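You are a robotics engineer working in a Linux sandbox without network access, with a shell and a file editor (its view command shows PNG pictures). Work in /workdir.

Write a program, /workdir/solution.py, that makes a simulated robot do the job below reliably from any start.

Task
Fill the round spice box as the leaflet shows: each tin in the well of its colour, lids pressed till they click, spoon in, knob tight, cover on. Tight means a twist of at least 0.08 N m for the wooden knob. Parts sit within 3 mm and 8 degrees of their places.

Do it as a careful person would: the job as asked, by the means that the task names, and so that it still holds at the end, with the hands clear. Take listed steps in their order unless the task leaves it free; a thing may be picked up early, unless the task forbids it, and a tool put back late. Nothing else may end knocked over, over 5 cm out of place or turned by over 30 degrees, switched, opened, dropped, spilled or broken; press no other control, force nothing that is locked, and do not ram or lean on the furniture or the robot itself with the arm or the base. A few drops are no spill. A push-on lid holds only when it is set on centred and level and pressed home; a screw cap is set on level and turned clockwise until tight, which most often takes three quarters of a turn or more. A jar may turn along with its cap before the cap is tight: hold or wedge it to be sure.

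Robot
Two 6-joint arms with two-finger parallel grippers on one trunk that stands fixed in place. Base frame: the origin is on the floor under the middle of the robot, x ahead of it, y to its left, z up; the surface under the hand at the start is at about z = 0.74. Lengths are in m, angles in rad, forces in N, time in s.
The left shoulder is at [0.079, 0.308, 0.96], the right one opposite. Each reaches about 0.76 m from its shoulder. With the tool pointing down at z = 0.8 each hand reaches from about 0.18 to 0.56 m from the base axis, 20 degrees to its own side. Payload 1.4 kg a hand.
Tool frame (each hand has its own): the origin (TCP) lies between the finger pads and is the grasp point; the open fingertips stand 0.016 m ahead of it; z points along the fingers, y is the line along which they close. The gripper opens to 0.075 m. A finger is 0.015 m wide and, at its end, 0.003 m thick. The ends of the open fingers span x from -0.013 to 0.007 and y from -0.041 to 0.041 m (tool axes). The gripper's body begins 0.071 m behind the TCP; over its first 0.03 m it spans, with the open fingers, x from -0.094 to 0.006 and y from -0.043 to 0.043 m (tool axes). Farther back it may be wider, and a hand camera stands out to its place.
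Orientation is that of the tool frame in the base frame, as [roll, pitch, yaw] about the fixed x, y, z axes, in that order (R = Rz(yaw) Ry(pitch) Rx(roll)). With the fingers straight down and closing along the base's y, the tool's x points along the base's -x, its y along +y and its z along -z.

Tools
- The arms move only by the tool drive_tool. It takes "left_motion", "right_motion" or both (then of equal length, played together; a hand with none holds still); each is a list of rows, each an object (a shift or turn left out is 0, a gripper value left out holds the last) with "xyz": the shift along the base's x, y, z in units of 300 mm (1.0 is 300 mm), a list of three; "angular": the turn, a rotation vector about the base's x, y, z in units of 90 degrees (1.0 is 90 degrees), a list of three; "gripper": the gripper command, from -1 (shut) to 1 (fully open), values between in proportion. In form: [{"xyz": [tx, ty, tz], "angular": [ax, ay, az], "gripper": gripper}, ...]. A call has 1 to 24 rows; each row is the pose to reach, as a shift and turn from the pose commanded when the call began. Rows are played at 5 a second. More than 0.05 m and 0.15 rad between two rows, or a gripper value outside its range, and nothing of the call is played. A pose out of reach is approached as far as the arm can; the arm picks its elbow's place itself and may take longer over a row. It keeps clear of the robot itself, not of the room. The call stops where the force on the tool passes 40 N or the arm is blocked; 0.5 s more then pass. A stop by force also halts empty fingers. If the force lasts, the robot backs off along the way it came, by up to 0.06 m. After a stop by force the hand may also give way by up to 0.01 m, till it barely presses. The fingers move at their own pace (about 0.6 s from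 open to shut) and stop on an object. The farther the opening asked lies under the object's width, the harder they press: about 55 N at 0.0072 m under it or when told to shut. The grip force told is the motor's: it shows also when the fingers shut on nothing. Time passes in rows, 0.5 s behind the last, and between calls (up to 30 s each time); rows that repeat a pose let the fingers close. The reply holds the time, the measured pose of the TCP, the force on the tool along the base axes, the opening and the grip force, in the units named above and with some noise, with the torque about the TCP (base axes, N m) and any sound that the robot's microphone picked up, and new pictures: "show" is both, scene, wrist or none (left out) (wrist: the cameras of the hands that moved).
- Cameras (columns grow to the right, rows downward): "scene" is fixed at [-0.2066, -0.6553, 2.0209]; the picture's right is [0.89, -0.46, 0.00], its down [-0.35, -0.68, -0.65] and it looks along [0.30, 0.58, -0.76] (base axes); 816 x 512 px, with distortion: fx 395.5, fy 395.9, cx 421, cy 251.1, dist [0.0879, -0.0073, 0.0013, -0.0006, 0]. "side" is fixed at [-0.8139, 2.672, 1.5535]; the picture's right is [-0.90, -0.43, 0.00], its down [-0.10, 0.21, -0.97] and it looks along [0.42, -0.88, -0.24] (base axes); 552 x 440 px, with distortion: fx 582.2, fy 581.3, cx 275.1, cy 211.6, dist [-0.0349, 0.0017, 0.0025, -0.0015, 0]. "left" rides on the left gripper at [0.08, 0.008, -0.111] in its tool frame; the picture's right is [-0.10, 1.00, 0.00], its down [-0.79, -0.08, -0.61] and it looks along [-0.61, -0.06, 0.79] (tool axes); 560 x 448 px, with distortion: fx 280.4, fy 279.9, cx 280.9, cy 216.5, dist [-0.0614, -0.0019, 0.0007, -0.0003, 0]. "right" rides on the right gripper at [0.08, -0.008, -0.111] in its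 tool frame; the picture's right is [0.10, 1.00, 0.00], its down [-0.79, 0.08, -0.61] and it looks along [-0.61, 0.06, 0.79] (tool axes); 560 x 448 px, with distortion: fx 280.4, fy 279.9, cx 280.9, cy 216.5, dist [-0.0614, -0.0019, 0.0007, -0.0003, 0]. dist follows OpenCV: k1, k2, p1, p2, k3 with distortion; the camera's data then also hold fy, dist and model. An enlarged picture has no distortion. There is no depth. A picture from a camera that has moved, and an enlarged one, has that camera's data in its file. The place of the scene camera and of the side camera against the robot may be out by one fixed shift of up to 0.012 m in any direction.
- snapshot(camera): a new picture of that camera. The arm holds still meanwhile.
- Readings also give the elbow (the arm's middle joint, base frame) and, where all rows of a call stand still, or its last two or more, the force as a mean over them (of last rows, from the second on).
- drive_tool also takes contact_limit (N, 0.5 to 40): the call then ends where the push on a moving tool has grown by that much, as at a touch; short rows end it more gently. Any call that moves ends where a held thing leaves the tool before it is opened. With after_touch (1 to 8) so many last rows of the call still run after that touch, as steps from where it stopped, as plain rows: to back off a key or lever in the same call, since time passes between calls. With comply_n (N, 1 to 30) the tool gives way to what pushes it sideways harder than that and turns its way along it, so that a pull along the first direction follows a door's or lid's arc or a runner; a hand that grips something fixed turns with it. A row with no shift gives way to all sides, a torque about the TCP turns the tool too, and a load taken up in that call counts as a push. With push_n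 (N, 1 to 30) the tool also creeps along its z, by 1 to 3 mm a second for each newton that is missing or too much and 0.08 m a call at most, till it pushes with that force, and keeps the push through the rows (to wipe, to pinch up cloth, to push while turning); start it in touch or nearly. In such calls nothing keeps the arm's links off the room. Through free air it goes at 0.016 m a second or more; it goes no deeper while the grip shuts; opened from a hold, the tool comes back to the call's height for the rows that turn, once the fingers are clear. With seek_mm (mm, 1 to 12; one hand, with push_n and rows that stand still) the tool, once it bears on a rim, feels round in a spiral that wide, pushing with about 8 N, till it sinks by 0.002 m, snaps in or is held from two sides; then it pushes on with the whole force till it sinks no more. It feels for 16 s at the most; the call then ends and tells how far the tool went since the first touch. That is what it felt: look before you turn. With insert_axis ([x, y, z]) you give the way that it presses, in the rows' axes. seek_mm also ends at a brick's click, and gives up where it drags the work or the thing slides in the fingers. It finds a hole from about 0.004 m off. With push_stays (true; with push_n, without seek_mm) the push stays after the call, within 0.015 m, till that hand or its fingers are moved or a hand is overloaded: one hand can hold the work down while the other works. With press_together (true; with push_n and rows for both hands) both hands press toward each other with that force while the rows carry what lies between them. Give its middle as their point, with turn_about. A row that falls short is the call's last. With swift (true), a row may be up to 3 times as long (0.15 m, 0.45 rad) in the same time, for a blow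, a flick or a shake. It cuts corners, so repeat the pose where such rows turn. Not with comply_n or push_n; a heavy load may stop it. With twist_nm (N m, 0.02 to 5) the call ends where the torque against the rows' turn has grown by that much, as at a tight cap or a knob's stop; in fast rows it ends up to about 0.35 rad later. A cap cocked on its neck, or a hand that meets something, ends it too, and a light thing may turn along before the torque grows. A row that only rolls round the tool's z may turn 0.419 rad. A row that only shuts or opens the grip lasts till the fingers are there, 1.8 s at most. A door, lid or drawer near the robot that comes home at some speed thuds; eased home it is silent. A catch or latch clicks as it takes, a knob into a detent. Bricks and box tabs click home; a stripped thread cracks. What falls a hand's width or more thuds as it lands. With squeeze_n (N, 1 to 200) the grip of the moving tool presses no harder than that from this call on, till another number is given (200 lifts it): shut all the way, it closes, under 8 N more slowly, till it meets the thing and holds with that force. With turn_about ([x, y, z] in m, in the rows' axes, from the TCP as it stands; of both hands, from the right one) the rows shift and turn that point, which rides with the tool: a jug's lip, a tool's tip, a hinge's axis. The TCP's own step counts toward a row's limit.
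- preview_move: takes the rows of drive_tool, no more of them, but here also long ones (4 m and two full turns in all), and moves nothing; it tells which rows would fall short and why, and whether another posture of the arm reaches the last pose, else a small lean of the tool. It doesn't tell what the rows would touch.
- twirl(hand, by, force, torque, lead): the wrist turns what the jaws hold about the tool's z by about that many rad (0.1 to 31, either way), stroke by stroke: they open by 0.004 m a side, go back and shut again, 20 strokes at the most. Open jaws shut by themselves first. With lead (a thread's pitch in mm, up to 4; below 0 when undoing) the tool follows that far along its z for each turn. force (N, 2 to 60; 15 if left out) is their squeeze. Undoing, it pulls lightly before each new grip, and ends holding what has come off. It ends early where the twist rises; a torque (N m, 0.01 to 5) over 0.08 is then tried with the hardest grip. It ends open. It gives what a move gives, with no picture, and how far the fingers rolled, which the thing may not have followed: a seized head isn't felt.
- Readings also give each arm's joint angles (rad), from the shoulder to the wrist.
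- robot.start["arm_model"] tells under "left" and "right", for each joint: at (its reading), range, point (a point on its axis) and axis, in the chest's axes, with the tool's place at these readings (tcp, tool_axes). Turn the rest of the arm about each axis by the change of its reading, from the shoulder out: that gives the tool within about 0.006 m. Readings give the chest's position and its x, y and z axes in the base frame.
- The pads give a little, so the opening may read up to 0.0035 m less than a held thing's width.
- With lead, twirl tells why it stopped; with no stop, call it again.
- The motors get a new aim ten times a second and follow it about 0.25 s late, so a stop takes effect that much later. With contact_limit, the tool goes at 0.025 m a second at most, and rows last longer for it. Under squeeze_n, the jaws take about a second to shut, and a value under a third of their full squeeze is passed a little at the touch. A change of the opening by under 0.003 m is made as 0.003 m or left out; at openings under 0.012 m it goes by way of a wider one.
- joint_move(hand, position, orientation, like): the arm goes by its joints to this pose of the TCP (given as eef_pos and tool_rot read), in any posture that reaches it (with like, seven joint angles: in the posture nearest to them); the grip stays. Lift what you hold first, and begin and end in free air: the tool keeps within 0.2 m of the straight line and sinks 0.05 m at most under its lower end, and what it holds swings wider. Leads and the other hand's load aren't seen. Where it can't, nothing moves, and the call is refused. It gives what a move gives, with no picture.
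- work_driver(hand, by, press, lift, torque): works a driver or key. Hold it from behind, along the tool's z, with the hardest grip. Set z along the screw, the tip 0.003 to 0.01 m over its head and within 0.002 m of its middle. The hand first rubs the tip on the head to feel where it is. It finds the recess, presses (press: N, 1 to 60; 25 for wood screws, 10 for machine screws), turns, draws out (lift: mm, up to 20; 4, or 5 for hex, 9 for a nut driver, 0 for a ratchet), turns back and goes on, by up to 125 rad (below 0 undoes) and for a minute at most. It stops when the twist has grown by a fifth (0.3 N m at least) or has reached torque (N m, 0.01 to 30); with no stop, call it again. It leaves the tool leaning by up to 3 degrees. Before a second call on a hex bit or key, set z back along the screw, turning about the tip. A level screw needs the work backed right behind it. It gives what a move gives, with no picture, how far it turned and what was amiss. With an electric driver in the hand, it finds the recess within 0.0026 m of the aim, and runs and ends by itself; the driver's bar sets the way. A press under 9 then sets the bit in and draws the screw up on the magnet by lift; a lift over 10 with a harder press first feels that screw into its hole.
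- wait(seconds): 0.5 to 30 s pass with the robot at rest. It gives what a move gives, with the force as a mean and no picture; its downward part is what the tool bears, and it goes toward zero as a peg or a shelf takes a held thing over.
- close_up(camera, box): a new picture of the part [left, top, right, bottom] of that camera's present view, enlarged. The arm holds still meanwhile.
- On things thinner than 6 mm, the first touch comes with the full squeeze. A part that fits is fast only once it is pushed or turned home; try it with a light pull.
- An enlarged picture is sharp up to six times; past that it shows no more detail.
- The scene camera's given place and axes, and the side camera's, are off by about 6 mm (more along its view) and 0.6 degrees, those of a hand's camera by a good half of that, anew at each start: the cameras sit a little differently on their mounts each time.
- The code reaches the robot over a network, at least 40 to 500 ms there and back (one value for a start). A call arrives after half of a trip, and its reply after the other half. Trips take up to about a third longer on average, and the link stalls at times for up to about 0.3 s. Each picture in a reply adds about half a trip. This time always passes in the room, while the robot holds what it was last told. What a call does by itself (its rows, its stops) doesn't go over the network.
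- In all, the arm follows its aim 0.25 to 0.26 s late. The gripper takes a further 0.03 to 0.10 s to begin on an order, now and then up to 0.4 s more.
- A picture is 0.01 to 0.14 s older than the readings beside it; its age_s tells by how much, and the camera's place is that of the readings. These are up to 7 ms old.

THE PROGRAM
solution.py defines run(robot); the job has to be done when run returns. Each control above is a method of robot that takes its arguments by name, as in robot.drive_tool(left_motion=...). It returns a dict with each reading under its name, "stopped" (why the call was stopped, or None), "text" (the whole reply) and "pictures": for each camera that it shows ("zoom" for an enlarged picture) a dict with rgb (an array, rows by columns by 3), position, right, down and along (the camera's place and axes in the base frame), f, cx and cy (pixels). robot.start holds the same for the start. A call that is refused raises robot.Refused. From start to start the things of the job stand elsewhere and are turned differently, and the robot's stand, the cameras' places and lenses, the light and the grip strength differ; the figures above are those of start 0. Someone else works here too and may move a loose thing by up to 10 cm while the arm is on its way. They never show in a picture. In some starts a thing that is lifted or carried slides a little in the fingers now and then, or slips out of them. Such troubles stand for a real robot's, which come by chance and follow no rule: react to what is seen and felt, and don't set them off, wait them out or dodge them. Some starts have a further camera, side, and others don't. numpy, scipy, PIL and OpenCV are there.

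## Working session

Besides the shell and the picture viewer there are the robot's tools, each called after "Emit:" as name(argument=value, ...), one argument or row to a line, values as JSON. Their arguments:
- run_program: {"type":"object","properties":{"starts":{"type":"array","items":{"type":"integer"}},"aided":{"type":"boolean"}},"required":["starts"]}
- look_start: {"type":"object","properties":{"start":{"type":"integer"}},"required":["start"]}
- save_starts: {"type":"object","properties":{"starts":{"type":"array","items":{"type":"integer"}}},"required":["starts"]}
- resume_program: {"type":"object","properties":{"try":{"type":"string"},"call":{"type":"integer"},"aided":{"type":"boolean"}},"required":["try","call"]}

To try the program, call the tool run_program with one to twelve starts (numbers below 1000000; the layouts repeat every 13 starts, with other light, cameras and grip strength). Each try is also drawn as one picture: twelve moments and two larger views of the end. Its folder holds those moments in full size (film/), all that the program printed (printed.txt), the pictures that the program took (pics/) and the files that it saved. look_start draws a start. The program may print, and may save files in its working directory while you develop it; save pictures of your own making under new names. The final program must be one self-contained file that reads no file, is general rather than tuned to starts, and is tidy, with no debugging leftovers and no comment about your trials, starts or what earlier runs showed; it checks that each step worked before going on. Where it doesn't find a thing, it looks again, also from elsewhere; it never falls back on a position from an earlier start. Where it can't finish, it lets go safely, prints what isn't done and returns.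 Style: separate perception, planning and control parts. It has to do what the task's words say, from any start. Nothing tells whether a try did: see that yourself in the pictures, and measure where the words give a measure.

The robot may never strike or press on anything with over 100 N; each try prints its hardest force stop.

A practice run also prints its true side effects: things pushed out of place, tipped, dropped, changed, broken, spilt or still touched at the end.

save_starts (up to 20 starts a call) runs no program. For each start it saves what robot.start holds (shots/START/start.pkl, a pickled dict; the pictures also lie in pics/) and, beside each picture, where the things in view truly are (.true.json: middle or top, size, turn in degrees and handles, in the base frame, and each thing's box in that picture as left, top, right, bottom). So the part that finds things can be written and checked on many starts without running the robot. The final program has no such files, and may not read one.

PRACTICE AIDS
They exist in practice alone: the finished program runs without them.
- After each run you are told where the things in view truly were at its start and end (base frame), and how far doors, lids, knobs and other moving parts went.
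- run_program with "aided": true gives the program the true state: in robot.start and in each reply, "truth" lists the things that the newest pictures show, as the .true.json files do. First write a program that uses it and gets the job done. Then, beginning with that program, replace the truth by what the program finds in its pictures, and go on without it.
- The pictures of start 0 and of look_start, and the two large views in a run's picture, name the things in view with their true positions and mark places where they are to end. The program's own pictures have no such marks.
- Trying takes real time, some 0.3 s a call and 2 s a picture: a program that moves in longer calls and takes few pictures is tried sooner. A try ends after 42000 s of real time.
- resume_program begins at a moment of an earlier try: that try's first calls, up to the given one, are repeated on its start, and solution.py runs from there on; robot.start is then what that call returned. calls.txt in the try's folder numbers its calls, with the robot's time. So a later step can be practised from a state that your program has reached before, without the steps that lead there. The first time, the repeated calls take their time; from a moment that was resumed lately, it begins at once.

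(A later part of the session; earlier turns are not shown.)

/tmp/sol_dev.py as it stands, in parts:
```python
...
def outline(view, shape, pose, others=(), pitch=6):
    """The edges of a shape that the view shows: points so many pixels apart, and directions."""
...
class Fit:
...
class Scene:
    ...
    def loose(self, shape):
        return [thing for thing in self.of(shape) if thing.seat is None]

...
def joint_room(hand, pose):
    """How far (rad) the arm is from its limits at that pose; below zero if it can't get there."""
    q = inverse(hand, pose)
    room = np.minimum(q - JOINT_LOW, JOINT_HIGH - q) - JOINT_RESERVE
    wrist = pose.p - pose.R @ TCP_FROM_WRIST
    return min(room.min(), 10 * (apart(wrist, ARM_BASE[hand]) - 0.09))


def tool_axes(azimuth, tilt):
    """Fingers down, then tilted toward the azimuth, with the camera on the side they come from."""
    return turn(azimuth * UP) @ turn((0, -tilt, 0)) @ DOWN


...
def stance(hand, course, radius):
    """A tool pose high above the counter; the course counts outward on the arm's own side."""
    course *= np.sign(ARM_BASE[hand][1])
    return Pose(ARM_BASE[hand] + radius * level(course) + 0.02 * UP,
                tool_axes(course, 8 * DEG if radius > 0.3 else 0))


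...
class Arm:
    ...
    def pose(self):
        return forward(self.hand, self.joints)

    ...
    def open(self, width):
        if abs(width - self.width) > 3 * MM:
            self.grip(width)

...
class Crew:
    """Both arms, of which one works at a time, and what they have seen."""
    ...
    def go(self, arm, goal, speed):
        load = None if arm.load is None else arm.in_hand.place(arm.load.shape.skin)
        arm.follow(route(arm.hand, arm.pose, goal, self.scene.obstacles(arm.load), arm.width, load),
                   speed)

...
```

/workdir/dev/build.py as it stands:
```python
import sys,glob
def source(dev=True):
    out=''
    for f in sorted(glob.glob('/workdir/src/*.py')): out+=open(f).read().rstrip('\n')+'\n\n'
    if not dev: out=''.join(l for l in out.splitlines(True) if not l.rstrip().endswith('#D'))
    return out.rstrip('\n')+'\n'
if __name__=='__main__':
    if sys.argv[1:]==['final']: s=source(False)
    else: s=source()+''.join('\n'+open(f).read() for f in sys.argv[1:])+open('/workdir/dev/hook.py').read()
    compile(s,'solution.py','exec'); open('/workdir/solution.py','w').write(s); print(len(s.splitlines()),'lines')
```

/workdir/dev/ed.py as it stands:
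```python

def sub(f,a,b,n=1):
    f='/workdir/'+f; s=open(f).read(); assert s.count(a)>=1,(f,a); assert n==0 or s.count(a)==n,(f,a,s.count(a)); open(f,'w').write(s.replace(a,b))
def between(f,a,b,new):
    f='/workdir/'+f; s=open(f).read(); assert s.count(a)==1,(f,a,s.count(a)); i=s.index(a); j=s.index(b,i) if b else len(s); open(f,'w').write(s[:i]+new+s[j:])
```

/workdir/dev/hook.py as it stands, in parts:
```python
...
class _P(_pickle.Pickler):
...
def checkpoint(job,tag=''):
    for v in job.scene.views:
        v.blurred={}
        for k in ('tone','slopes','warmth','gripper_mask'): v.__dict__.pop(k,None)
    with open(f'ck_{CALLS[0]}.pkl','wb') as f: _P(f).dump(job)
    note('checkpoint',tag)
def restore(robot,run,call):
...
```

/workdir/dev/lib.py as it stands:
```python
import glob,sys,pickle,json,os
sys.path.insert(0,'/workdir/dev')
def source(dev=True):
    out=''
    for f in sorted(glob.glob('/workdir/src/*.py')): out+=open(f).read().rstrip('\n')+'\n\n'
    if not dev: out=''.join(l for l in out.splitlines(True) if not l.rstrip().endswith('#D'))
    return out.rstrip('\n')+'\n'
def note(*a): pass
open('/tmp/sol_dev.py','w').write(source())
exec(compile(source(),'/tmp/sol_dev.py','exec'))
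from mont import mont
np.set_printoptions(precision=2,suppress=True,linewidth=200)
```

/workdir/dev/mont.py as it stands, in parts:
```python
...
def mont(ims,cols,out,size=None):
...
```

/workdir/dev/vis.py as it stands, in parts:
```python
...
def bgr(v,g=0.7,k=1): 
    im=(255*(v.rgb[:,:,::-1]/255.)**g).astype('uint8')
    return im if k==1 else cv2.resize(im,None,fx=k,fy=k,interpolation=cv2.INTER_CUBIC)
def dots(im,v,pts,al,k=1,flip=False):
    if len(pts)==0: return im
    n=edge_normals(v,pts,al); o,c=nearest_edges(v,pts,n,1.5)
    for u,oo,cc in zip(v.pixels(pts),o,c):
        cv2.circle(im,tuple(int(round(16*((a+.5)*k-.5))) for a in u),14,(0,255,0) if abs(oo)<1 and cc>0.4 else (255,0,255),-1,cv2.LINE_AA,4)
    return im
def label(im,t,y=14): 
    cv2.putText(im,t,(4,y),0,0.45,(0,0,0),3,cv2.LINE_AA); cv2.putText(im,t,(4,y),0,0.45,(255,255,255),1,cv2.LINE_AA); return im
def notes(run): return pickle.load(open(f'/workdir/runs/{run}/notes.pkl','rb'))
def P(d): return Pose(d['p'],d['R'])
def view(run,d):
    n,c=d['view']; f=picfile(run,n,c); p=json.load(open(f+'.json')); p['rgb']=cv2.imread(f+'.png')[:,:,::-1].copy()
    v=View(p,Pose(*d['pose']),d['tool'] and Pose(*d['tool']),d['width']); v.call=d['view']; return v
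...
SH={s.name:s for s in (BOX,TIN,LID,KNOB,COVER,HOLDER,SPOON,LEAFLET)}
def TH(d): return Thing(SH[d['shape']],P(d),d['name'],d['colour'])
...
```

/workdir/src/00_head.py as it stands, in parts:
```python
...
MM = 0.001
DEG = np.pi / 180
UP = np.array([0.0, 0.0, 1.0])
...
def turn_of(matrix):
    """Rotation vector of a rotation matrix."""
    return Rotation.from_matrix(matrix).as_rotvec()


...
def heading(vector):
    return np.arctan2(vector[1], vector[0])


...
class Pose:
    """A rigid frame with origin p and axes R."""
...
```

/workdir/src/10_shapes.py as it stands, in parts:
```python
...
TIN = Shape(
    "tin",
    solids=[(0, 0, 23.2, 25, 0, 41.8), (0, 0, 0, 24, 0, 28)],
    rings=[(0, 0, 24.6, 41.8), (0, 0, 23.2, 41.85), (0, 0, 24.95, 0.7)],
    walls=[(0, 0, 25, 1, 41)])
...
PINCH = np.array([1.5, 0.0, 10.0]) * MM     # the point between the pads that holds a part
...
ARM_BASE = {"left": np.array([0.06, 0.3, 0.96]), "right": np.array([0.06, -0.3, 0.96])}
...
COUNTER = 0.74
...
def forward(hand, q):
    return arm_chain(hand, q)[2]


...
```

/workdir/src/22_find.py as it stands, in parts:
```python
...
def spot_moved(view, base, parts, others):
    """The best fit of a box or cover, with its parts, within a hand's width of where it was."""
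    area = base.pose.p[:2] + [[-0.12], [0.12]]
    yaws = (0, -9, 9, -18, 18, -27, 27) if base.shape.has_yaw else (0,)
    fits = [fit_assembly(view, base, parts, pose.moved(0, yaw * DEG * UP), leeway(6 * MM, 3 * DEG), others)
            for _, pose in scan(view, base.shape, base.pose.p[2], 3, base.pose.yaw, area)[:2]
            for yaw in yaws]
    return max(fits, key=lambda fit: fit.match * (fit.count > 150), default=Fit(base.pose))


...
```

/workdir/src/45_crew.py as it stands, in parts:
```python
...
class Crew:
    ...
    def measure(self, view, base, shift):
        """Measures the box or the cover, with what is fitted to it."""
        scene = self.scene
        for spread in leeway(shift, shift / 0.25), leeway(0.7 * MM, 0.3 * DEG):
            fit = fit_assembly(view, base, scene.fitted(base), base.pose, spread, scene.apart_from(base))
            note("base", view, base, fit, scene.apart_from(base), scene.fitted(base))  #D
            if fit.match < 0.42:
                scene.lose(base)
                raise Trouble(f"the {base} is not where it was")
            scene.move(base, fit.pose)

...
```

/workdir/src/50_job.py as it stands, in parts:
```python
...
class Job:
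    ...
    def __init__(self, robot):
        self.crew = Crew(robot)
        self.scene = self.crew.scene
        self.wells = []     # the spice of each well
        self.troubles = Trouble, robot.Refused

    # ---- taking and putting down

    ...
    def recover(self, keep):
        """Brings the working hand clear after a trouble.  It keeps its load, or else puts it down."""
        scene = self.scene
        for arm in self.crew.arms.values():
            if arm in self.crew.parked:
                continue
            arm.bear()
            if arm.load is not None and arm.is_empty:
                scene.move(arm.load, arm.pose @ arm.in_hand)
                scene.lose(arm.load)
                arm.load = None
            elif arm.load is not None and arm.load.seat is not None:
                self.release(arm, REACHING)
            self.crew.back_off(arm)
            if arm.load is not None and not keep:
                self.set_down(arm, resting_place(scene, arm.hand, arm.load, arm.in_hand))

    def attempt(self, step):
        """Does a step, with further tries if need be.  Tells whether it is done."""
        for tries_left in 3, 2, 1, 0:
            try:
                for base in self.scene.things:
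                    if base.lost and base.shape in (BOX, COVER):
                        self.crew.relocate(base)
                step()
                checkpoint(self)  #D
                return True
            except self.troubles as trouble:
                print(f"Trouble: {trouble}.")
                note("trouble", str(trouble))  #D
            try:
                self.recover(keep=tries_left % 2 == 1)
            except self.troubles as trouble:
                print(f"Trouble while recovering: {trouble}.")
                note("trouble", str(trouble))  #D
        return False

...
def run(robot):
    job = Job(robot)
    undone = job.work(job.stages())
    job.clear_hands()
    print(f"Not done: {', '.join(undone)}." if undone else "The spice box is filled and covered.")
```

Emit:
resume_program(
  try="014_start0",
  call=286,
)

```text
start 0: the program ran to its end; ended at 2041 s after 772 calls; force stops 0; side effects: spice lid is still touched; picture: runs/018_start0/film.png
truly, at the start (base frame, m): round spice box middle [0.454, -0.008, 0.755], turned -90.0 degrees; turmeric tin middle [0.458, 0.417, 0.765], turned -90.0 degrees; chili tin middle [0.293, 0.616, 0.761], turned -34.0 degrees; salt tin middle [0.438, 0.545, 0.761], turned 90.0 degrees; mint tin middle [0.264, -0.064, 0.761], turned -48.0 degrees; cumin tin middle [0.636, 0.578, 0.761], turned 43.0 degrees; mustard tin middle [0.458, 0.335, 0.765], turned -90.0 degrees; coriander tin middle [0.63, 0.299, 0.761], turned 61.0 degrees; spice spoon middle [0.439, -0.38, 0.777], turned -90.0 degrees; glazed box cover middle [0.479, -0.245, 0.779], turned -90.0 degrees; clear lid middle [0.557, 0.422, 0.755], turned -6.0 degrees; clear lid middle [0.381, 0.143, 0.751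], turned 83.0 degrees; clear lid middle [0.381, 0.252, 0.755], turned 54.0 degrees; clear lid middle [0.539, 0.273, 0.755], turned 6.0 degrees; clear lid middle [0.286, 0.241, 0.755], turned -2.0 degrees; clear lid middle [0.37, -0.532, 0.751], turned 69.0 degrees
truly, at the end (base frame, m): round spice box middle [0.343, 0.454, 0.767], turned -81.0 degrees; turmeric tin middle [0.343, 0.454, 0.779], turned -144.0 degrees; chili tin middle [0.446, -0.072, 0.761], turned 170.0 degrees; salt tin middle [0.411, 0.661, 0.761], turned 74.0 degrees; mint tin middle [0.243, -0.014, 0.761], turned -38.0 degrees; cumin tin middle [0.453, 0.05, 0.761], turned -51.0 degrees; mustard tin middle [0.4, 0.604, 0.765], turned -109.0 degrees; coriander tin middle [0.406, -0.042, 0.761], turned 10.0 degrees; spice spoon middle [0.461, -0.399, 0.777], turned -84.0 degrees; glazed box cover middle [0.487, -0.261, 0.779], turned -84.0 degrees; clear lid middle [0.218, 0.456, 0.963], turned 27.0 degrees; clear lid middle [0.295, -0.014, 0.752], turned -78.0 degrees; clear lid middle [0.251, 0.499, 0.755], turned 121.0 degrees; clear lid middle [0.43, 0.402, 0.755], turned -45.0 degrees; clear lid middle [0.283, 0.367, 0.755], turned 18.0 degrees; wooden knob middle [0.283, -0.46, 0.755], turned -41.0 degrees
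[('box', 'None'), ('leaflet', 'None'), ('cover', 'None')]
Trouble: the box is not where it was.
Trouble: no room for the left hand with the lid.
Trouble: the lid is not where it was.
Trouble: the lid is not where it was.
Trouble: the lid or its seat is out of reach.
Trouble: the lid or its seat is out of reach.
Trouble: the lid or its seat is out of reach.
Trouble: the lid or its seat is out of reach.
Trouble: the lid or its seat is out of reach.
Trouble: the lid or its seat is out of reach.
Trouble: the lid or its seat is out of reach.
Trouble: the lid or its seat is out of reach.
Trouble: the lid is not where it was.
Trouble: no clear way for the left arm.
Trouble: the lid is not where it was.
Trouble: the lid is not where it was.
Trouble: the lid is not where it was.
Trouble: the lid is not where it was.
Trouble: the lid is not where it was.
Trouble: the lid is not where it was.
Trouble: the lid is not where it was.
Trouble: the lid is not where it was.
Trouble: the lid is not where it was.
Trouble: the lid is not where it was.
Trouble: the lid is not where it was.
Trouble: the lid is not where it was.
Trouble: the box is not where it was.
Trouble: the box is not to be seen.
Trouble: the box is not to be seen.
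Trouble: the box is not to be seen.
Trouble: the box is not to be seen.
Trouble: the box is not to be seen.
Trouble: the box is not to be seen.
Trouble: the box is not to be seen.
Trouble: the box is not to be seen.
Trouble: the box is not to be seen.
Trouble: the box is not to be seen.
Trouble: the box is not to be seen.
Trouble: the box is not to be seen.
Trouble: the box is not to be seen.
Trouble: the box is not to be seen.
Trouble: the box is not to be seen.
Trouble: the box is not to be seen.
Trouble: the box is not to be seen.
Trouble: the box is not to be seen.
Trouble: the box is not to be seen.
Trouble: the box is not to be seen.
Trouble: the box is not to be seen.
Trouble: the box is not to be seen.
Trouble: the box is not to be seen.
Trouble: the box is not to be seen.
Trouble: the box is not to be seen.
Trouble: the box is not to be seen.
Trouble: the box is not to be seen.
Trouble: the box is not to be seen.
Trouble: the box is not to be seen.
['the lid of well 1', 'the lid of well 2', 'the lid of well 7', 'the lid of well 3', 'the lid of well 6', 'the lid of well 4', 'the lid of well 5', 'the spoon', 'the knob', 'the cover']
calls 772 real s 2660 cpu 385
```

View /workdir/runs/018_start0/film.png

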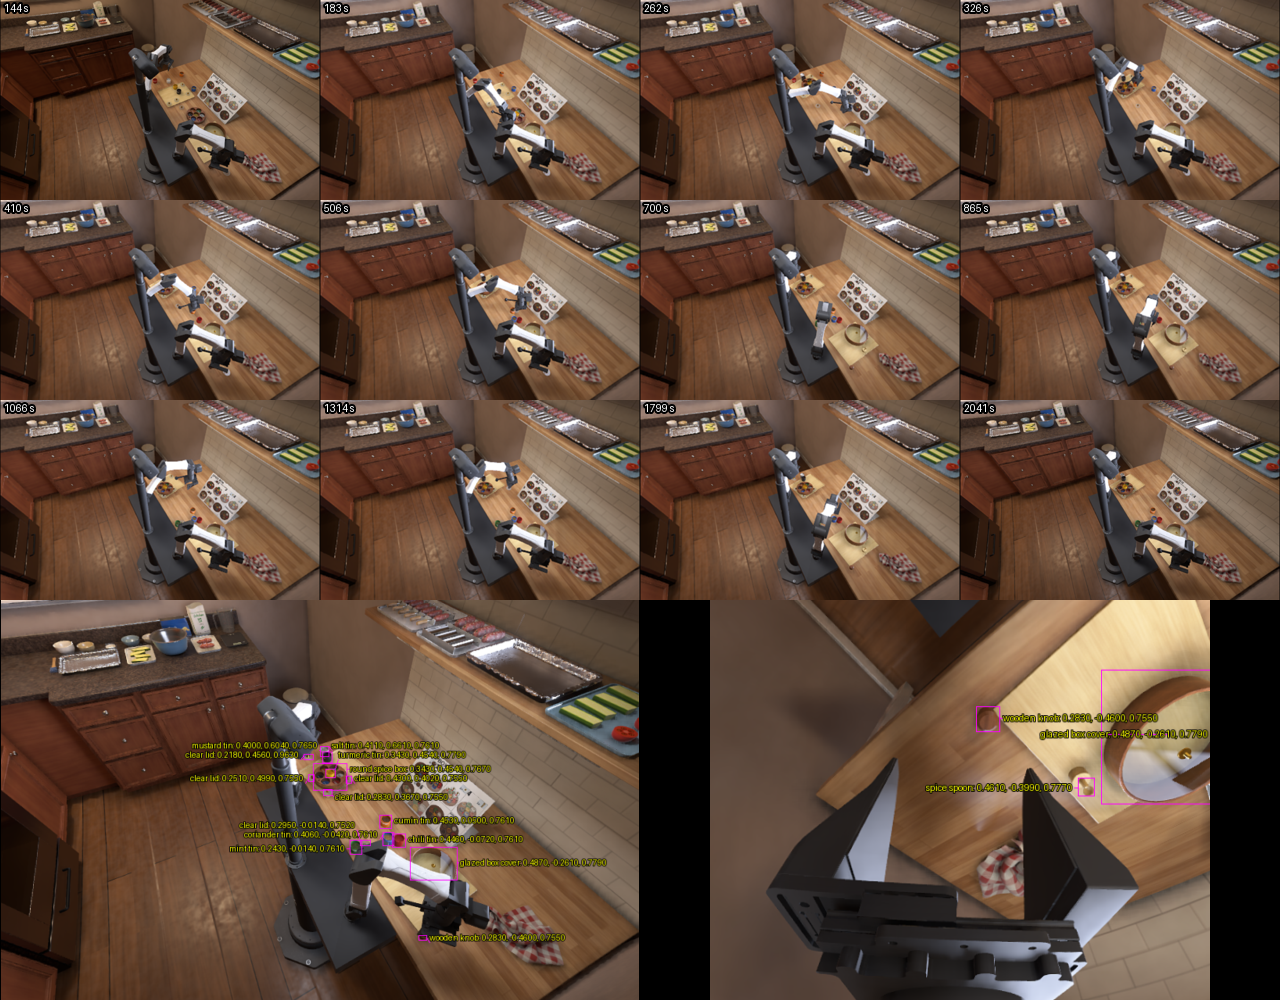

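```bash
cd /workdir && python dev/log.py 018_start0 0 20 | cut -c1-160; sed -n '98,112p' runs/018_start0/calls.txt | cut -c1-150; echo; sed -n '98,112p' runs/014_start0/calls.txt | cut -c1-150; head -5 runs/018_start0/calls.txt | cut -c1-200
```

```text
0 plan lid [377.3 142.1 737.8] left 15 None
3 inspect lid m 0.83 n 356 d [-23.4  36.2  -0.2] lean [0.2 0.1]
4 correct left [ 2.3 -4.2  2.6 -0.7 -1.2  0.6]
5 jog [-0.5  -0.49  0.   -0.45  0.   -0.28] -> [-0.84 -0.05 -0.17 -1.96 -0.59 -0.19]
5 correct left [-5.9  2.5  1.2 -0.4  1.   1.1]
6 jog [ 0.   -0.3   0.    1.5   0.   -0.18] -> [ 0.06 -0.04  0.06 -0.    0.03 -0.27]
6 correct left [-5.6  2.3  1.2 -0.3  1.   0.8]
7 jog [ 0.   -0.3   0.    1.5   0.   -0.18] -> [-0.04 -0.09  0.    1.49 -0.02 -0.25]
7 correct left [ 0.3  0.2  1.2 -0.8 -0.3  0.6]
8 gripped left w 13.7 pinch at [-0.5 -0.4 16.2] q [-23.  26. 127.  13.   1.   8.]
11 held lid m 0.81 n 280 d [ 2.5 -1.9 -0.3] lean [1.3 0.6]
11 base box m 0.23 n 1138 d [-3.6  2.9  0.6] lean [-0.2 -0.3]
11 trouble the box is not where it was
16 base box m 0.30 n 552 d [-60.1 -98.1 -19.9] lean [-0.6  4.8]
18 base box m 0.65 n 554 d [54.  89.  -1.2] lean [-1.8 22.7]
18 trouble no room for the left hand with the lid
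98 167.1 s drive_tool
99 167.2 s close_up
100 170.0 s drive_tool
101 172.1 s drive_tool
102 173.4 s drive_tool
103 175.1 s drive_tool
104 177.2 s drive_tool
105 177.4 s close_up
106 179.3 s drive_tool
107 182.7 s drive_tool
108 182.9 s close_up
109 186.1 s drive_tool
110 187.8 s drive_tool
111 190.5 s drive_tool
112 194.2 s drive_tool

98 167.1 s drive_tool
99 167.2 s close_up
100 170.0 s drive_tool
101 172.1 s drive_tool
102 173.4 s drive_tool
103 175.1 s drive_tool
104 177.2 s drive_tool
105 177.4 s close_up
106 179.3 s drive_tool
107 182.7 s drive_tool
108 182.9 s close_up
109 186.1 s drive_tool
110 187.8 s drive_tool
111 190.1 s drive_tool
112 193.9 s drive_tool
1 1.0 s joint_move
2 3.8 s drive_tool
3 4.8 s joint_move
4 7.5 s drive_tool
5 7.7 s snapshot
```

```bash
cd /workdir && cat > /tmp/e.py <<'E'
import sys; sys.path.insert(0,'/workdir/dev')
from ed import *
f='src/22_find.py'
sub(f,'''    return max(fits, key=lambda fit: fit.match * (fit.count > 150), default=Fit(base.pose))
''','''    return max((fit for fit in fits if fit.count > 150 and lies_flat(fit.pose)),
               key=lambda fit: fit.match, default=Fit(base.pose))


def lies_flat(pose):
    return pose.lean < 5 * DEG and abs(pose.p[2] - COUNTER - 4 * MM) < 16 * MM
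''')
f='src/45_crew.py'
sub(f,"            if fit.match < 0.42:\n","            if fit.match < 0.42 or not lies_flat(fit.pose):\n")
f='src/50_job.py'
sub(f,'''            if arm in self.crew.parked:
                continue
''','''            if arm in self.crew.parked and arm.load is None:
                continue
''')
sub(f,'''        for tries_left in 3, 2, 1, 0:
            try:''','''        for keep in (True, False, True, False)[:self.patience]:
            try:''')
sub(f,'''                print(f"Trouble: {trouble}.")
''','''                print(f"Trouble: {trouble}.")
                self.patience -= 1
''')
sub(f,"self.recover(keep=tries_left % 2 == 1)","self.recover(keep)")
sub(f,"        self.troubles = Trouble, robot.Refused\n","        self.troubles = Trouble, robot.Refused\n        self.patience = 20  # how many more tries may fail\n")
sub('dev/hook.py',"    with open(f'ck_{CALLS[0]}.pkl','wb') as f: _P(f).dump(job)\n","    with open(f'ck_{CALLS[0]}.pkl','wb') as f: _P(f).dump(job) if len(job.scene.loose(TIN))==7 else None\n")
E
python /tmp/e.py; sed -i 's/self.patience = 20 /self.patience = 8 /' src/50_job.py; python dev/build.py; rm -rf runs/018_start0/pics runs/018_start0/ck_*; df -h /workdir | tail -1; du -sh runs
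```

```text
1988 lines
/dev/vda        252G  2.6G   79G   4% /
1.1G	runs
```

Emit:
run_program(
  starts=[0,1],
)

```text
start 0: the program ran to its end; ended at 1472 s after 936 calls; force stops 0; side effects: none; picture: runs/019_start0/film.png
truly, at the start (base frame, m): round spice box middle [0.454, -0.008, 0.755], turned -90.0 degrees; turmeric tin middle [0.458, 0.417, 0.765], turned -90.0 degrees; chili tin middle [0.293, 0.616, 0.761], turned -34.0 degrees; salt tin middle [0.438, 0.545, 0.761], turned 90.0 degrees; mint tin middle [0.264, -0.064, 0.761], turned -48.0 degrees; cumin tin middle [0.636, 0.578, 0.761], turned 43.0 degrees; mustard tin middle [0.458, 0.335, 0.765], turned -90.0 degrees; coriander tin middle [0.63, 0.299, 0.761], turned 61.0 degrees; spice spoon middle [0.439, -0.38, 0.777], turned -90.0 degrees; glazed box cover middle [0.479, -0.245, 0.779], turned -90.0 degrees; clear lid middle [0.557, 0.422, 0.755], turned -6.0 degrees; clear lid middle [0.381, 0.143, 0.751], turned 83.0 degrees; clear lid middle [0.381, 0.252, 0.755], turned 54.0 degrees; clear lid middle [0.539, 0.273, 0.755], turned 6.0 degrees; clear lid middle [0.286, 0.241, 0.755], turned -2.0 degrees; clear lid middle [0.37, -0.532, 0.751], turned 69.0 degrees
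truly, at the end (base frame, m): round spice box middle [0.455, -0.006, 0.755], turned -90.0 degrees; turmeric tin middle [0.455, -0.006, 0.767], turned -146.0 degrees; chili tin middle [0.455, -0.065, 0.767], turned 168.0 degrees; salt tin middle [0.505, -0.035, 0.767], turned 12.0 degrees; mint tin middle [0.505, 0.022, 0.767], turned 1.0 degrees; cumin tin middle [0.454, 0.052, 0.767], turned -47.0 degrees; mustard tin middle [0.404, 0.022, 0.767], turned -88.0 degrees; coriander tin middle [0.405, -0.037, 0.767], turned 28.0 degrees; spice spoon middle [0.379, -0.007, 0.775], turned -88.0 degrees; glazed box cover middle [0.529, -0.278, 0.779], turned -70.0 degrees; clear lid middle [0.405, -0.037, 0.794], turned -65.0 degrees; clear lid middle [0.455, -0.006, 0.794], turned 73.0 degrees; clear lid middle [0.505, 0.022, 0.794], turned 36.0 degrees; clear lid middle [0.454, 0.052, 0.794], turned -11.0 degrees; clear lid middle [0.455, -0.065, 0.794], turned -42.0 degrees; clear lid middle [0.505, -0.035, 0.794], turned 140.0 degrees
Trouble: the lid is not seen in the hand.
Trouble: the lid is not seen in the hand.
Trouble: the lid is not seen in the hand.
Trouble: the lid is not seen in the hand.
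Trouble: the lid is not seen in the hand.
Trouble: the knob does not get tight.
Trouble: the knob does not get tight.
Trouble: the knob does not get tight.
Not done: the knob, the cover.
calls 936 real s 2475 cpu 99

start 1: the program ran to its end; ended at 535 s after 334 calls; force stops 0; side effects: none; picture: runs/019_start1/film.png
truly, at the start (base frame, m): round spice box middle [0.391, -0.058, 0.755], turned -95.0 degrees; turmeric tin middle [0.408, 0.367, 0.765], turned -90.0 degrees; chili tin middle [0.564, 0.211, 0.761], turned 37.0 degrees; salt tin middle [0.31, 0.52, 0.761], turned -6.0 degrees; mint tin middle [0.565, 0.317, 0.761], turned 80.0 degrees; cumin tin middle [0.486, 0.285, 0.765], turned -90.0 degrees; mustard tin middle [0.408, 0.285, 0.765], turned -90.0 degrees; coriander tin middle [0.336, 0.19, 0.765], turned -101.0 degrees; spice spoon middle [0.389, -0.43, 0.777], turned -90.0 degrees; glazed box cover middle [0.429, -0.295, 0.779], turned -90.0 degrees; clear lid middle [0.327, 0.378, 0.755], turned -173.0 degrees; clear lid middle [0.181, 0.298, 0.753], turned 114.0 degrees; clear lid middle [0.238, 0.085, 0.751], turned 5.0 degrees; clear lid middle [0.558, 0.482, 0.751], turned 74.0 degrees; clear lid middle [0.24, 0.182, 0.755], turned 155.0 degrees; clear lid middle [0.26, -0.366, 0.759], turned 12.0 degrees
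truly, at the end (base frame, m): round spice box middle [0.39, -0.059, 0.755], turned -96.0 degrees; turmeric tin middle [0.389, -0.059, 0.767], turned -149.0 degrees; chili tin middle [0.385, -0.116, 0.767], turned -89.0 degrees; salt tin middle [0.437, -0.092, 0.767], turned -100.0 degrees; mint tin middle [0.442, -0.035, 0.767], turned 66.0 degrees; cumin tin middle [0.395, -0.001, 0.767], turned -156.0 degrees; mustard tin middle [0.342, -0.026, 0.767], turned -95.0 degrees; coriander tin middle [0.338, -0.083, 0.767], turned 125.0 degrees; spice spoon middle [0.389, -0.43, 0.777], turned -90.0 degrees; glazed box cover middle [0.429, -0.295, 0.779], turned -90.0 degrees; clear lid middle [0.327, 0.378, 0.755], turned -173.0 degrees; clear lid middle [0.389, -0.059, 0.794], turned -34.0 degrees; clear lid middle [0.558, 0.482, 0.751], turned 74.0 degrees; clear lid middle [0.442, -0.035, 0.794], turned 119.0 degrees; clear lid middle [0.437, -0.092, 0.794], turned 137.0 degrees; clear lid middle [0.415, -0.558, 0.751], turned -173.0 degrees
Trouble: the lid is not seen in the hand.
Trouble: the lid is not seen in the hand.
Trouble: the lid is not seen in the hand.
Trouble: the left arm: out of reach.
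Trouble: the left arm: out of reach.
Trouble: the left arm: out of reach.
Trouble: the left arm: out of reach.
Trouble: the left arm: out of reach.
Not done: the lid of well 3, the lid of well 6, the lid of well 4, the lid of well 5, the spoon, the knob, the cover.
calls 334 real s 798 cpu 56
```

```bash
cd /workdir && python dev/log.py 019_start0 0 9999 trouble,pressed,seated,plan | cut -c1-120 | awk '$1>225'| head -70; python dev/log.py 019_start0 0 9999 knob,screw,dipped,gripped | awk '$1>520' | cut -c1-120 | head -42
```

```text
244 seated coriander m 0.85 n 156 d [-0.7 -0.1  0.6] lean [-0.1 -0.1]
244 plan lid [379.8 140.2 737.6] left 15 None
258 pressed 12  [3.7, -2.4, 11.8]
259 pressed 18  [-0.5, 0.5, 16.9]
260 pressed 24 snap [-0.2, 0.5, 21.1]
264 seated lid m 0.69 n 291 d [-0.6  1.   0.5] lean [-0.4 -0.2]
264 plan lid [380.6 250.4 742.5] left 22 None
278 pressed 12  [-2.5, 0.8, 8.6]
279 pressed 18  [-2.3, -0.1, 16.2]
280 pressed 24 snap [-1.0, 0.2, 21.2]
284 seated lid m 0.78 n 296 d [-0.8  0.3  0.5] lean [-0.1 -0.3]
284 plan lid [538.4 275.2 744.4] left 22 None
297 trouble the lid is not seen in the hand
305 trouble the lid is not seen in the hand
312 plan lid [566.  109.6 739.2] left 28 None
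321 trouble the lid is not seen in the hand
329 trouble the lid is not seen in the hand
336 plan lid [568.1 111.8 739.2] left 22 None
349 pressed 12  [0.5, -0.9, 8.5]
350 pressed 18  [-1.0, 1.9, 14.6]
351 pressed 24 snap [-2.7, 1.5, 21.5]
355 seated lid m 0.75 n 299 d [ 0.1  0.  -0.3] lean [-0.2 -0.2]
355 plan lid [284.7 241.2 744.8] right 28 None
371 pressed 12  [0.0, 0.3, 8.6]
372 pressed 18  [0.9, 0.9, 16.2]
373 pressed 24 snap [-1.3, -1.6, 20.3]
377 seated lid m 0.85 n 285 d [-0.7 -0.4  0.5] lean [ 0.1 -0.2]
377 plan lid [ 324.5 -323.4  746.3] right 15 None
397 pressed 12  [1.2, 0.1, 9.9]
398 pressed 18  [-3.0, -2.1, 16.2]
399 pressed 24 snap [-0.8, 0.7, 22.7]
403 seated lid m 0.86 n 286 d [-0.3 -0.3  0.4] lean [ 0.3 -0.1]
403 plan lid [556.9 423.5 742.8] left 15 None
424 pressed 12  [2.4, -4.4, 10.8]
425 pressed 18 snap [-1.6, 1.0, 16.2]
429 seated lid m 0.78 n 291 d [-0.2 -0.1  0.1] lean [-0.5 -0.2]
429 plan lid [ 367.7 -536.8  739.6] right 15 None
440 trouble the lid is not seen in the hand
450 pressed 12  [-1.0, -0.7, 8.5]
451 pressed 18 snap [-6.5, -2.2, 15.6]
455 seated lid m 0.75 n 295 d [-0. -0.  0.] lean [ 0.  -0.1]
455 plan spoon [ 436.9 -384.2  747.1] right 8 None
480 seated spoon m 0.86 n 75 d [-1.3  0.8  0.9] lean [0.3 0.3]
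480 plan knob [ 275.7 -457.8  737.9] right 0 None
633 trouble the knob does not get tight
781 trouble the knob does not get tight
930 trouble the knob does not get tight
521 gripped right w 28.4 pinch at [-0.6  1.4 20.9] q [  13.   36.   91.   53.   -0. -107.]
522 screw True 7 [0.22, -0.25, -0.11]
527 knob 0.88 0.84 [-0.6  0.9  4.7]
528 gripped right w 28.1 pinch at [-0.6  2.  20.4] q [  13.   35.   92.   53.    0. -110.]
529 screw True 7 [0.02, -0.45, -0.11]
534 knob 0.88 0.87 [-0.7  0.9  4.5]
535 gripped right w 28.4 pinch at [ 1.4 -1.3 20.3] q [  12.   36.   91.   53.    0. -110.]
536 screw True 7 [0.26, -0.26, -0.1]
541 knob 0.86 0.86 [-0.6  1.   4.6]
542 gripped right w 28.1 pinch at [-0.  -0.7 20.1] q [  13.   36.   91.   53.    0. -107.]
543 screw True 7 [0.24, -0.28, -0.09]
548 knob 0.85 0.86 [-0.6  0.9  4.6]
549 gripped right w 28.4 pinch at [-0.3  1.6 20.6] q [  13.   35.   92.   52.    0. -111.]
550 screw True 7 [0.22, -0.26, -0.04]
555 knob 0.88 0.84 [-0.7  1.   4.5]
556 gripped right w 28.1 pinch at [-0.6  3.  20. ] q [  12.   36.   91.   53.   -0. -109.]
557 screw True 7 [0.23, -0.1, -0.08]
562 knob 0.92 0.83 [-0.6  0.9  4.5]
563 gripped right w 28.1 pinch at [-0.4  2.7 21.3] q [  13.   36.   90.   53.   -0. -108.]
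564 screw True 7 [0.2, -0.33, -0.11]
569 knob 0.89 0.82 [-0.5  0.8  4.6]
570 gripped right w 28.4 pinch at [-1.2  3.1 20.3] q [  12.   36.   90.   53.   -0. -110.]
571 screw True 7 [0.22, -0.19, -0.09]
576 knob 0.88 0.83 [-0.5  0.9  4.5]
577 gripped right w 28.1 pinch at [-0.8  3.  20.7] q [  12.   37.   90.   54.   -0. -108.]
578 screw True 7 [0.26, -0.24, -0.1]
583 knob 0.91 0.87 [-0.5  0.8  4.6]
584 gripped right w 28.4 pinch at [-0.5  0.7 19.2] q [  12.   37.   90.   53.    0. -111.]
585 screw True 7 [0.3, -0.24, -0.09]
590 knob 0.85 0.87 [-0.4  0.7  4.5]
591 gripped right w 28.4 pinch at [ 0.1  0.5 20.7] q [  12.   37.   88.   54.    0. -108.]
592 screw True 7 [0.21, -0.22, -0.1]
597 knob 0.91 0.85 [-0.3  0.8  4.4]
598 gripped right w 28.4 pinch at [-1.6  1.9 19.6] q [  12.   37.   89.   54.   -0. -110.]
599 screw True 7 [0.19, -0.31, -0.07]
604 knob 0.88 0.83 [-0.5  0.9  4.4]
605 gripped right w 28.4 pinch at [-0.2  2.1 20.4] q [  12.   37.   89.   54.   -0. -109.]
606 screw True 7 [0.19, -0.27, -0.09]
611 knob 0.90 0.82 [-0.6  0.8  4.3]
612 gripped right w 28.1 pinch at [-0.2  2.5 21.1] q [  11.   37.   89.   54.   -0. -112.]
613 screw True 7 [0.23, -0.3, -0.1]
618 knob 0.87 0.86 [-0.6  0.9  4.2]
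```

```bash
cd /workdir && cat > dev/pics.py <<'E'
import sys; sys.path.insert(0,'/workdir/dev')
from vis import *
def draw(run,call,tag,k=1.0,which=-1,dotted=True):
    n=[n for n in notes(run) if n[0]==call and n[1]==tag][which]; v=view(run,n[2]); im=bgr(v,0.7,k)
    if tag=='discover':
        if n[6]: dots(im,v,*outline(v,SH[n[6]['shape']],P(n[6]),(),8/k),k)
        return label(im,f'{call} {n[3]} {n[4]:.2f}')
    if tag=='look': return label(im,f'{call}')
    if tag=='knob': return label(im,f'{call}')
    sh=SH[n[3]['shape']]
    if dotted: dots(im,v,*outline(v,sh,P(n[4]),[TH(t) for t in n[5]+n[6]] if tag=='base' else (),10/k),k)
    return label(im,f"{run[4:]} {call} {tag} m{n[4]['match']:.2f} n{n[4]['count']}")
if __name__=='__main__':
    ims=[]
    for a in sys.argv[2:]:
        r,c,t,*w=a.split(':'); ims.append(draw(r,int(c),t,which=int(w[0]) if w else -1))
    mont(ims,int(sys.argv[1]),'v/a.png')
E
python dev/log.py 019_start0 284 450 held | cut -c1-100 | awk '{print $1,$5,$7,$9,$10,$11,$12}' | tr '\n' ';' | cut -c1-1800; echo; python dev/log.py 019_start1 200 400 held,trouble,plan,gripped | cut -c1-110 | tail -32; python - <<'E'
import sys; sys.path.insert(0,'/workdir/dev')
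from vis import *
for n in notes('019_start1'):
    if n[1]=='stopped': print(n[0],n[3],[l for l in n[4].split('\n') if 'reach' in l or 'left_joint' in l]); break
E
```

```text
293 0.73 235 [ 0.2 -0.1 1.2];295 0.76 266 [ 0.2 -0.1 1.2];297 0.42 172 [ 1.2 -0.7 -17.4];301 0.72 240 [ 0.2 -0. 1.3];303 0.77 266 [ 0.2 -0.1 1.2];305 0.37 190 [ 0.6 -0.6 -16.;319 0.75 262 [ 0.7 -0.3 0.4];321 0.37 341 [-2.9 2.6 0.8] lean;325 0.71 248 [ 0.7 -0.3 0.4];327 0.76 280 [ 0.7 -0.2 0.4];329 0.39 185 [ 2.4 -2.8 -16.6];343 0.76 266 [0.2 0.1 0.2] lean;345 0.78 261 [0.2 0.1 0.1] lean;347 0.79 271 [0.2 0.1 0.2] lean;365 0.76 258 [ 0. -0.1 0.6];367 0.75 274 [-0. -0.1 0.7] lean;369 0.77 274 [-0. -0.1 0.7] lean;385 0.84 260 [0.3 0.3 0.6] lean;387 0.84 269 [0.3 0.2 0.6] lean;389 0.82 269 [0.3 0.2 0.7] lean;391 0.83 278 [0.3 0.2 0.6] lean;393 0.82 269 [0.3 0.2 0.7] lean;395 0.82 272 [0.3 0.2 0.6] lean;416 0.80 253 [ 0.6 -0.3 0.7];418 0.83 282 [ 0.6 -0.3 0.8];420 0.81 277 [ 0.6 -0.2 0.8];422 0.82 282 [ 0.6 -0.3 0.8];438 0.77 252 [-0.1 -0. 0. ];440 0.38 321 [-3.6 -3.1 0.9] lean;444 0.76 250 [-0.1 -0. -0. ];446 0.79 275 [-0.1 -0. 0.1] lean;448 0.78 265 [-0.2 -0.1 0.1] lean;

235 held lid m 0.79 n 267 d [-0.5 -0.2  0.4] lean [-0.5 -0.4]
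237 held lid m 0.78 n 292 d [-0.6 -0.2  0.5] lean [-0.  -0.2]
239 held lid m 0.76 n 286 d [-0.6 -0.2  0.5] lean [ 0.2 -0. ]
247 plan lid [239.4 181.3 745.5] right 15 None
253 gripped right w 13.4 pinch at [ 0.1  0.5 17.4] q [70. 62. 56. 47.  1. -1.]
256 held lid m 0.84 n 255 d [0.3 0.2 1.1] lean [-0.5 -0.7]
258 held lid m 0.80 n 280 d [0.3 0.2 1.2] lean [ 0.  -0.9]
266 plan lid [ 253.1 -372.1  746.2] right 0 None
271 gripped right w 13.4 pinch at [ 0.3  0.5 16.6] q [-19.  17. 138.  25.   1.   1.]
274 held lid m 0.75 n 248 d [0.4 0.4 0. ] lean [ 0.7 -1.1]
276 held lid m 0.48 n 187 d [  1.5  -2.5 -18.6] lean [-2.3  2.2]
278 held lid m 0.38 n 280 d [ -1.3  -1.9 -10. ] lean [-4.6  8. ]
278 trouble the lid is not seen in the hand
282 held lid m 0.35 n 338 d [-6.1 -3.5 -3.6] lean [-0.7  0.5]
282 trouble the lid is not seen in the hand
289 plan lid [ 515.8 -143.2  728.5] right 28 None
296 gripped right w 13.4 pinch at [-0.4  0.1 17.7] q [21. 44. 97. 12.  7. 14.]
299 held lid m 0.78 n 248 d [-0.1  0.2  0.5] lean [-0.1 -0.4]
301 held lid m 0.34 n 290 d [-0.5  0.2 -5. ] lean [  4.4 -10.6]
301 trouble the lid is not seen in the hand
305 held lid m 0.78 n 260 d [-0.2  0.2  0.5] lean [-0.7  0.1]
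307 held lid m 0.81 n 275 d [-0.2  0.2  0.6] lean [-0.7 -0.3]
315 plan lid [181.8 297.3 744.1] left -10 None
318 trouble the left arm: out of reach
321 plan lid [181.8 297.3 744.1] left -10 None
322 trouble the left arm: out of reach
324 plan lid [181.8 297.3 744.1] left -10 None
325 trouble the left arm: out of reach
327 plan lid [181.8 297.3 744.1] left -10 None
328 trouble the left arm: out of reach
330 plan lid [181.8 297.3 744.1] left -10 None
331 trouble the left arm: out of reach
318 None ['left_joint angles: [-0.283, -0.15, 0.0, 2.375, 0.951, 1.597, -0.002]', "left hand out of reach, approached as far as the arm can: row 6 (row 6: the arm would meet the robot's body; short by 0.018 m and 0.07 rad)"]
```

```bash
cd /workdir && python dev/pics.py 3 019_start0:295:held 019_start0:297:held 019_start0:321:held 019_start0:440:held 019_start1:276:held 019_start1:301:held; python dev/log.py 019_start1 315 322 follow,call,inspect | cut -c1-250
```

```text
315 close_up t None ['2.04 times; it has an f, cx and cy of its own']
316 drive_tool t 511.0 []
317 drive_tool t 514.8 []
317 follow r [ 0.49 -0.11  0.52 -0.17  0.17  0.15] [-1 -1 -1  1 -1 -1] [-0.1  2.2 -1.6]
318 drive_tool t 516.6 []
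319 joint_move t 517.5 []
320 drive_tool t 518.5 []
321 drive_tool t 520.5 []
321 follow l [-0.08  0.11 -0.29  0.07  0.   -0.08] [ 0 -1 -1  1  0  0] [1.2 0.  0.8]
322 drive_tool t 521.7 []
```

View /workdir/v/a.png

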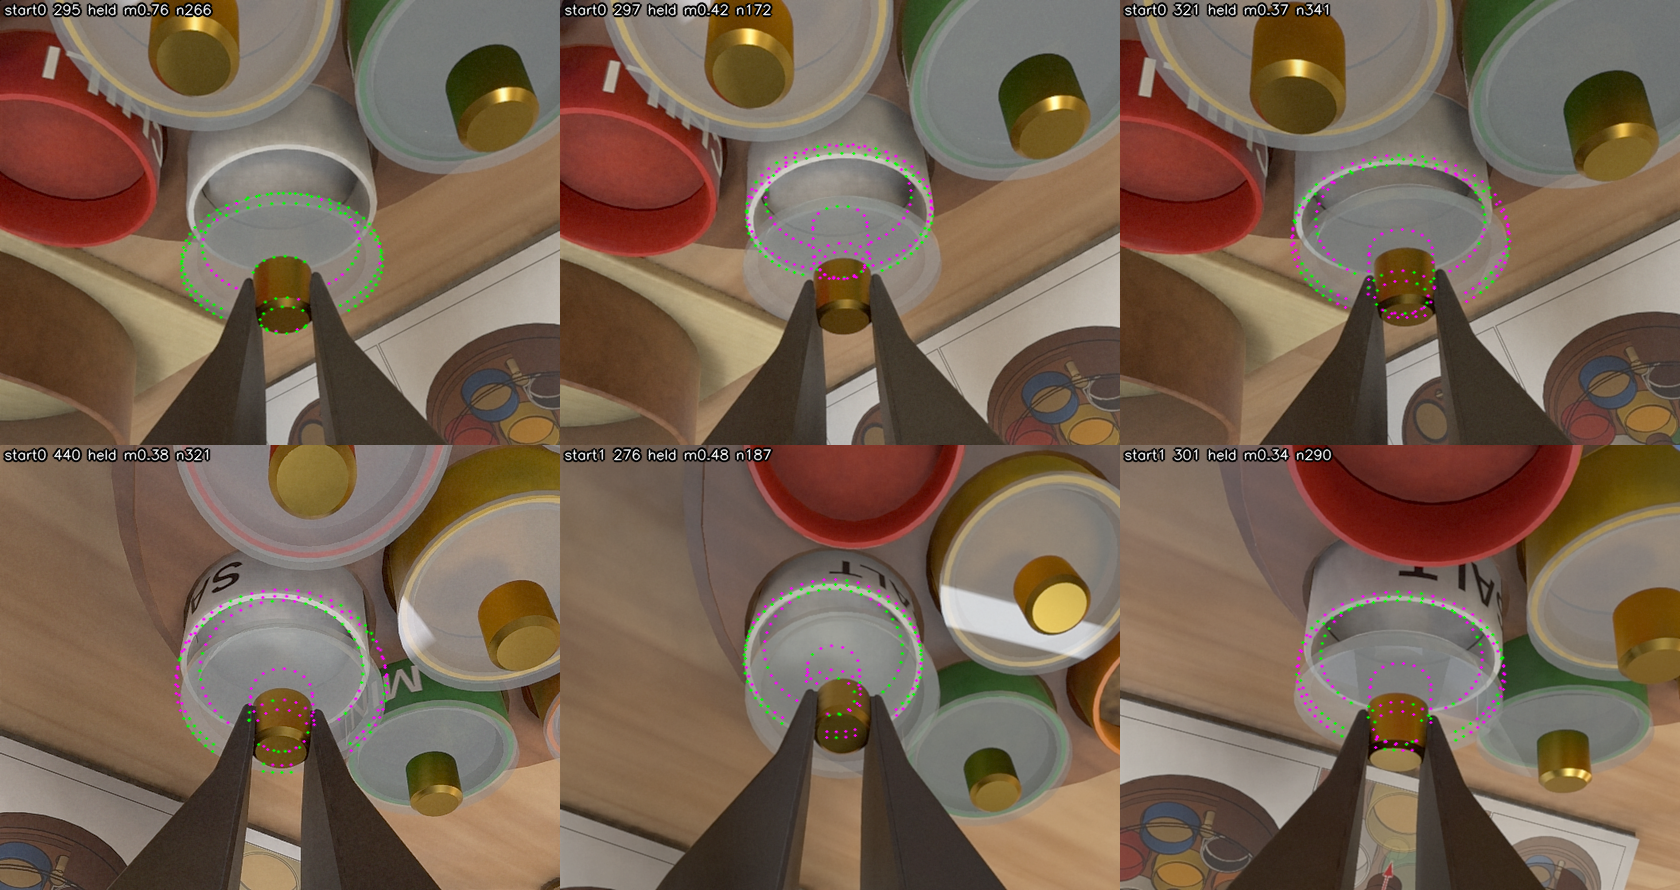

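```bash
cd /workdir && cat > dev/x_body.py <<'E'
def experiment(robot):
    import re
    crew=Crew(robot); arm=crew.arms['left']; crew.scene.floor=COUNTER+0.08
    crew.go(arm,stance('left',0,0.3),0.25); origin=forward('left',arm.aim); out=[]; rnd=np.random.default_rng(1); shown=0
    while len(out)<420:
        x,y=rnd.uniform(0.165,0.27),rnd.uniform(-0.05,0.6); tilt=rnd.choice([-30,-20,-10,0,8,15,22,28])*DEG
        p=np.array([x,y,0.76]); az=heading(p-ARM_BASE['left'])+rnd.uniform(-1.9,1.9)
        R=tool_axes(az,tilt); poses=[Pose(p+h*UP-R@PINCH,R) for h in np.arange(0.2,-0.001,-0.02)]
        if joint_room('left',poses[-1])<0 or joint_room('left',poses[-3])<-3*DEG: continue
        rows=[{"xyz":((q.p-origin.p)/0.3).tolist(),"angular":(turn_of(q.R@origin.R.T)/(np.pi/2)).tolist()} for q in poses]
        try: r=robot.preview_move(left_motion=rows)
        except robot.Refused as e: print(e); continue
        out.append((x,y,tilt,az,[(q.p,q.R) for q in poses],r['text']))
        if 'body' in r['text'] and shown<2: shown+=1; print(r['text'][:700])
    _pickle.dump(out,open('body.pkl','wb'))
E
python dev/build.py dev/x_body.py
```

```text
2004 lines
```

Emit:
run_program(
  starts=[1],
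)

```text
start 1: the program ran to its end; ended at 65 s after 422 calls; force stops 0; side effects: none; picture: runs/020_start1/film.png
truly, at the start (base frame, m): round spice box middle [0.391, -0.058, 0.755], turned -95.0 degrees; turmeric tin middle [0.408, 0.367, 0.765], turned -90.0 degrees; chili tin middle [0.564, 0.211, 0.761], turned 37.0 degrees; salt tin middle [0.31, 0.52, 0.761], turned -6.0 degrees; mint tin middle [0.565, 0.317, 0.761], turned 80.0 degrees; cumin tin middle [0.486, 0.285, 0.765], turned -90.0 degrees; mustard tin middle [0.408, 0.285, 0.765], turned -90.0 degrees; coriander tin middle [0.336, 0.19, 0.765], turned -101.0 degrees; spice spoon middle [0.389, -0.43, 0.777], turned -90.0 degrees; glazed box cover middle [0.429, -0.295, 0.779], turned -90.0 degrees; clear lid middle [0.327, 0.378, 0.755], turned -173.0 degrees; clear lid middle [0.181, 0.298, 0.753], turned 114.0 degrees; clear lid middle [0.238, 0.085, 0.751], turned 5.0 degrees; clear lid middle [0.558, 0.482, 0.751], turned 74.0 degrees; clear lid middle [0.24, 0.182, 0.755], turned 155.0 degrees; clear lid middle [0.26, -0.366, 0.759], turned 12.0 degrees
truly, at the end (base frame, m): round spice box middle [0.391, -0.058, 0.755], turned -95.0 degrees; turmeric tin middle [0.408, 0.367, 0.765], turned -90.0 degrees; chili tin middle [0.564, 0.211, 0.761], turned 37.0 degrees; salt tin middle [0.31, 0.52, 0.761], turned -6.0 degrees; mint tin middle [0.565, 0.317, 0.761], turned 80.0 degrees; cumin tin middle [0.486, 0.285, 0.765], turned -90.0 degrees; mustard tin middle [0.408, 0.285, 0.765], turned -90.0 degrees; coriander tin middle [0.336, 0.19, 0.765], turned -101.0 degrees; spice spoon middle [0.389, -0.43, 0.777], turned -90.0 degrees; glazed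 box cover middle [0.429, -0.295, 0.779], turned -90.0 degrees; clear lid middle [0.327, 0.378, 0.755], turned -173.0 degrees; clear lid middle [0.181, 0.298, 0.753], turned 114.0 degrees; clear lid middle [0.238, 0.085, 0.751], turned 5.0 degrees; clear lid middle [0.558, 0.482, 0.751], turned 74.0 degrees; clear lid middle [0.24, 0.182, 0.755], turned 155.0 degrees; clear lid middle [0.26, -0.366, 0.759], turned 12.0 degrees
left hand would fall short: row 6, 7, 8, 9, 10, 11 (row 6: the arm would meet the robot's body; short by 0.008 m and 0.0 rad; no clear posture reaches the last pose from here)
left hand would fall short: row 9, 10, 11 (row 9: the arm would meet the robot's body; short by 0.007 m and 0.0 rad; no clear posture reaches the last pose from here; it does with the tool turned by [-0.035, 0.244, -0.07] rad about the base axes)
calls 422 real s 105 cpu 1
```

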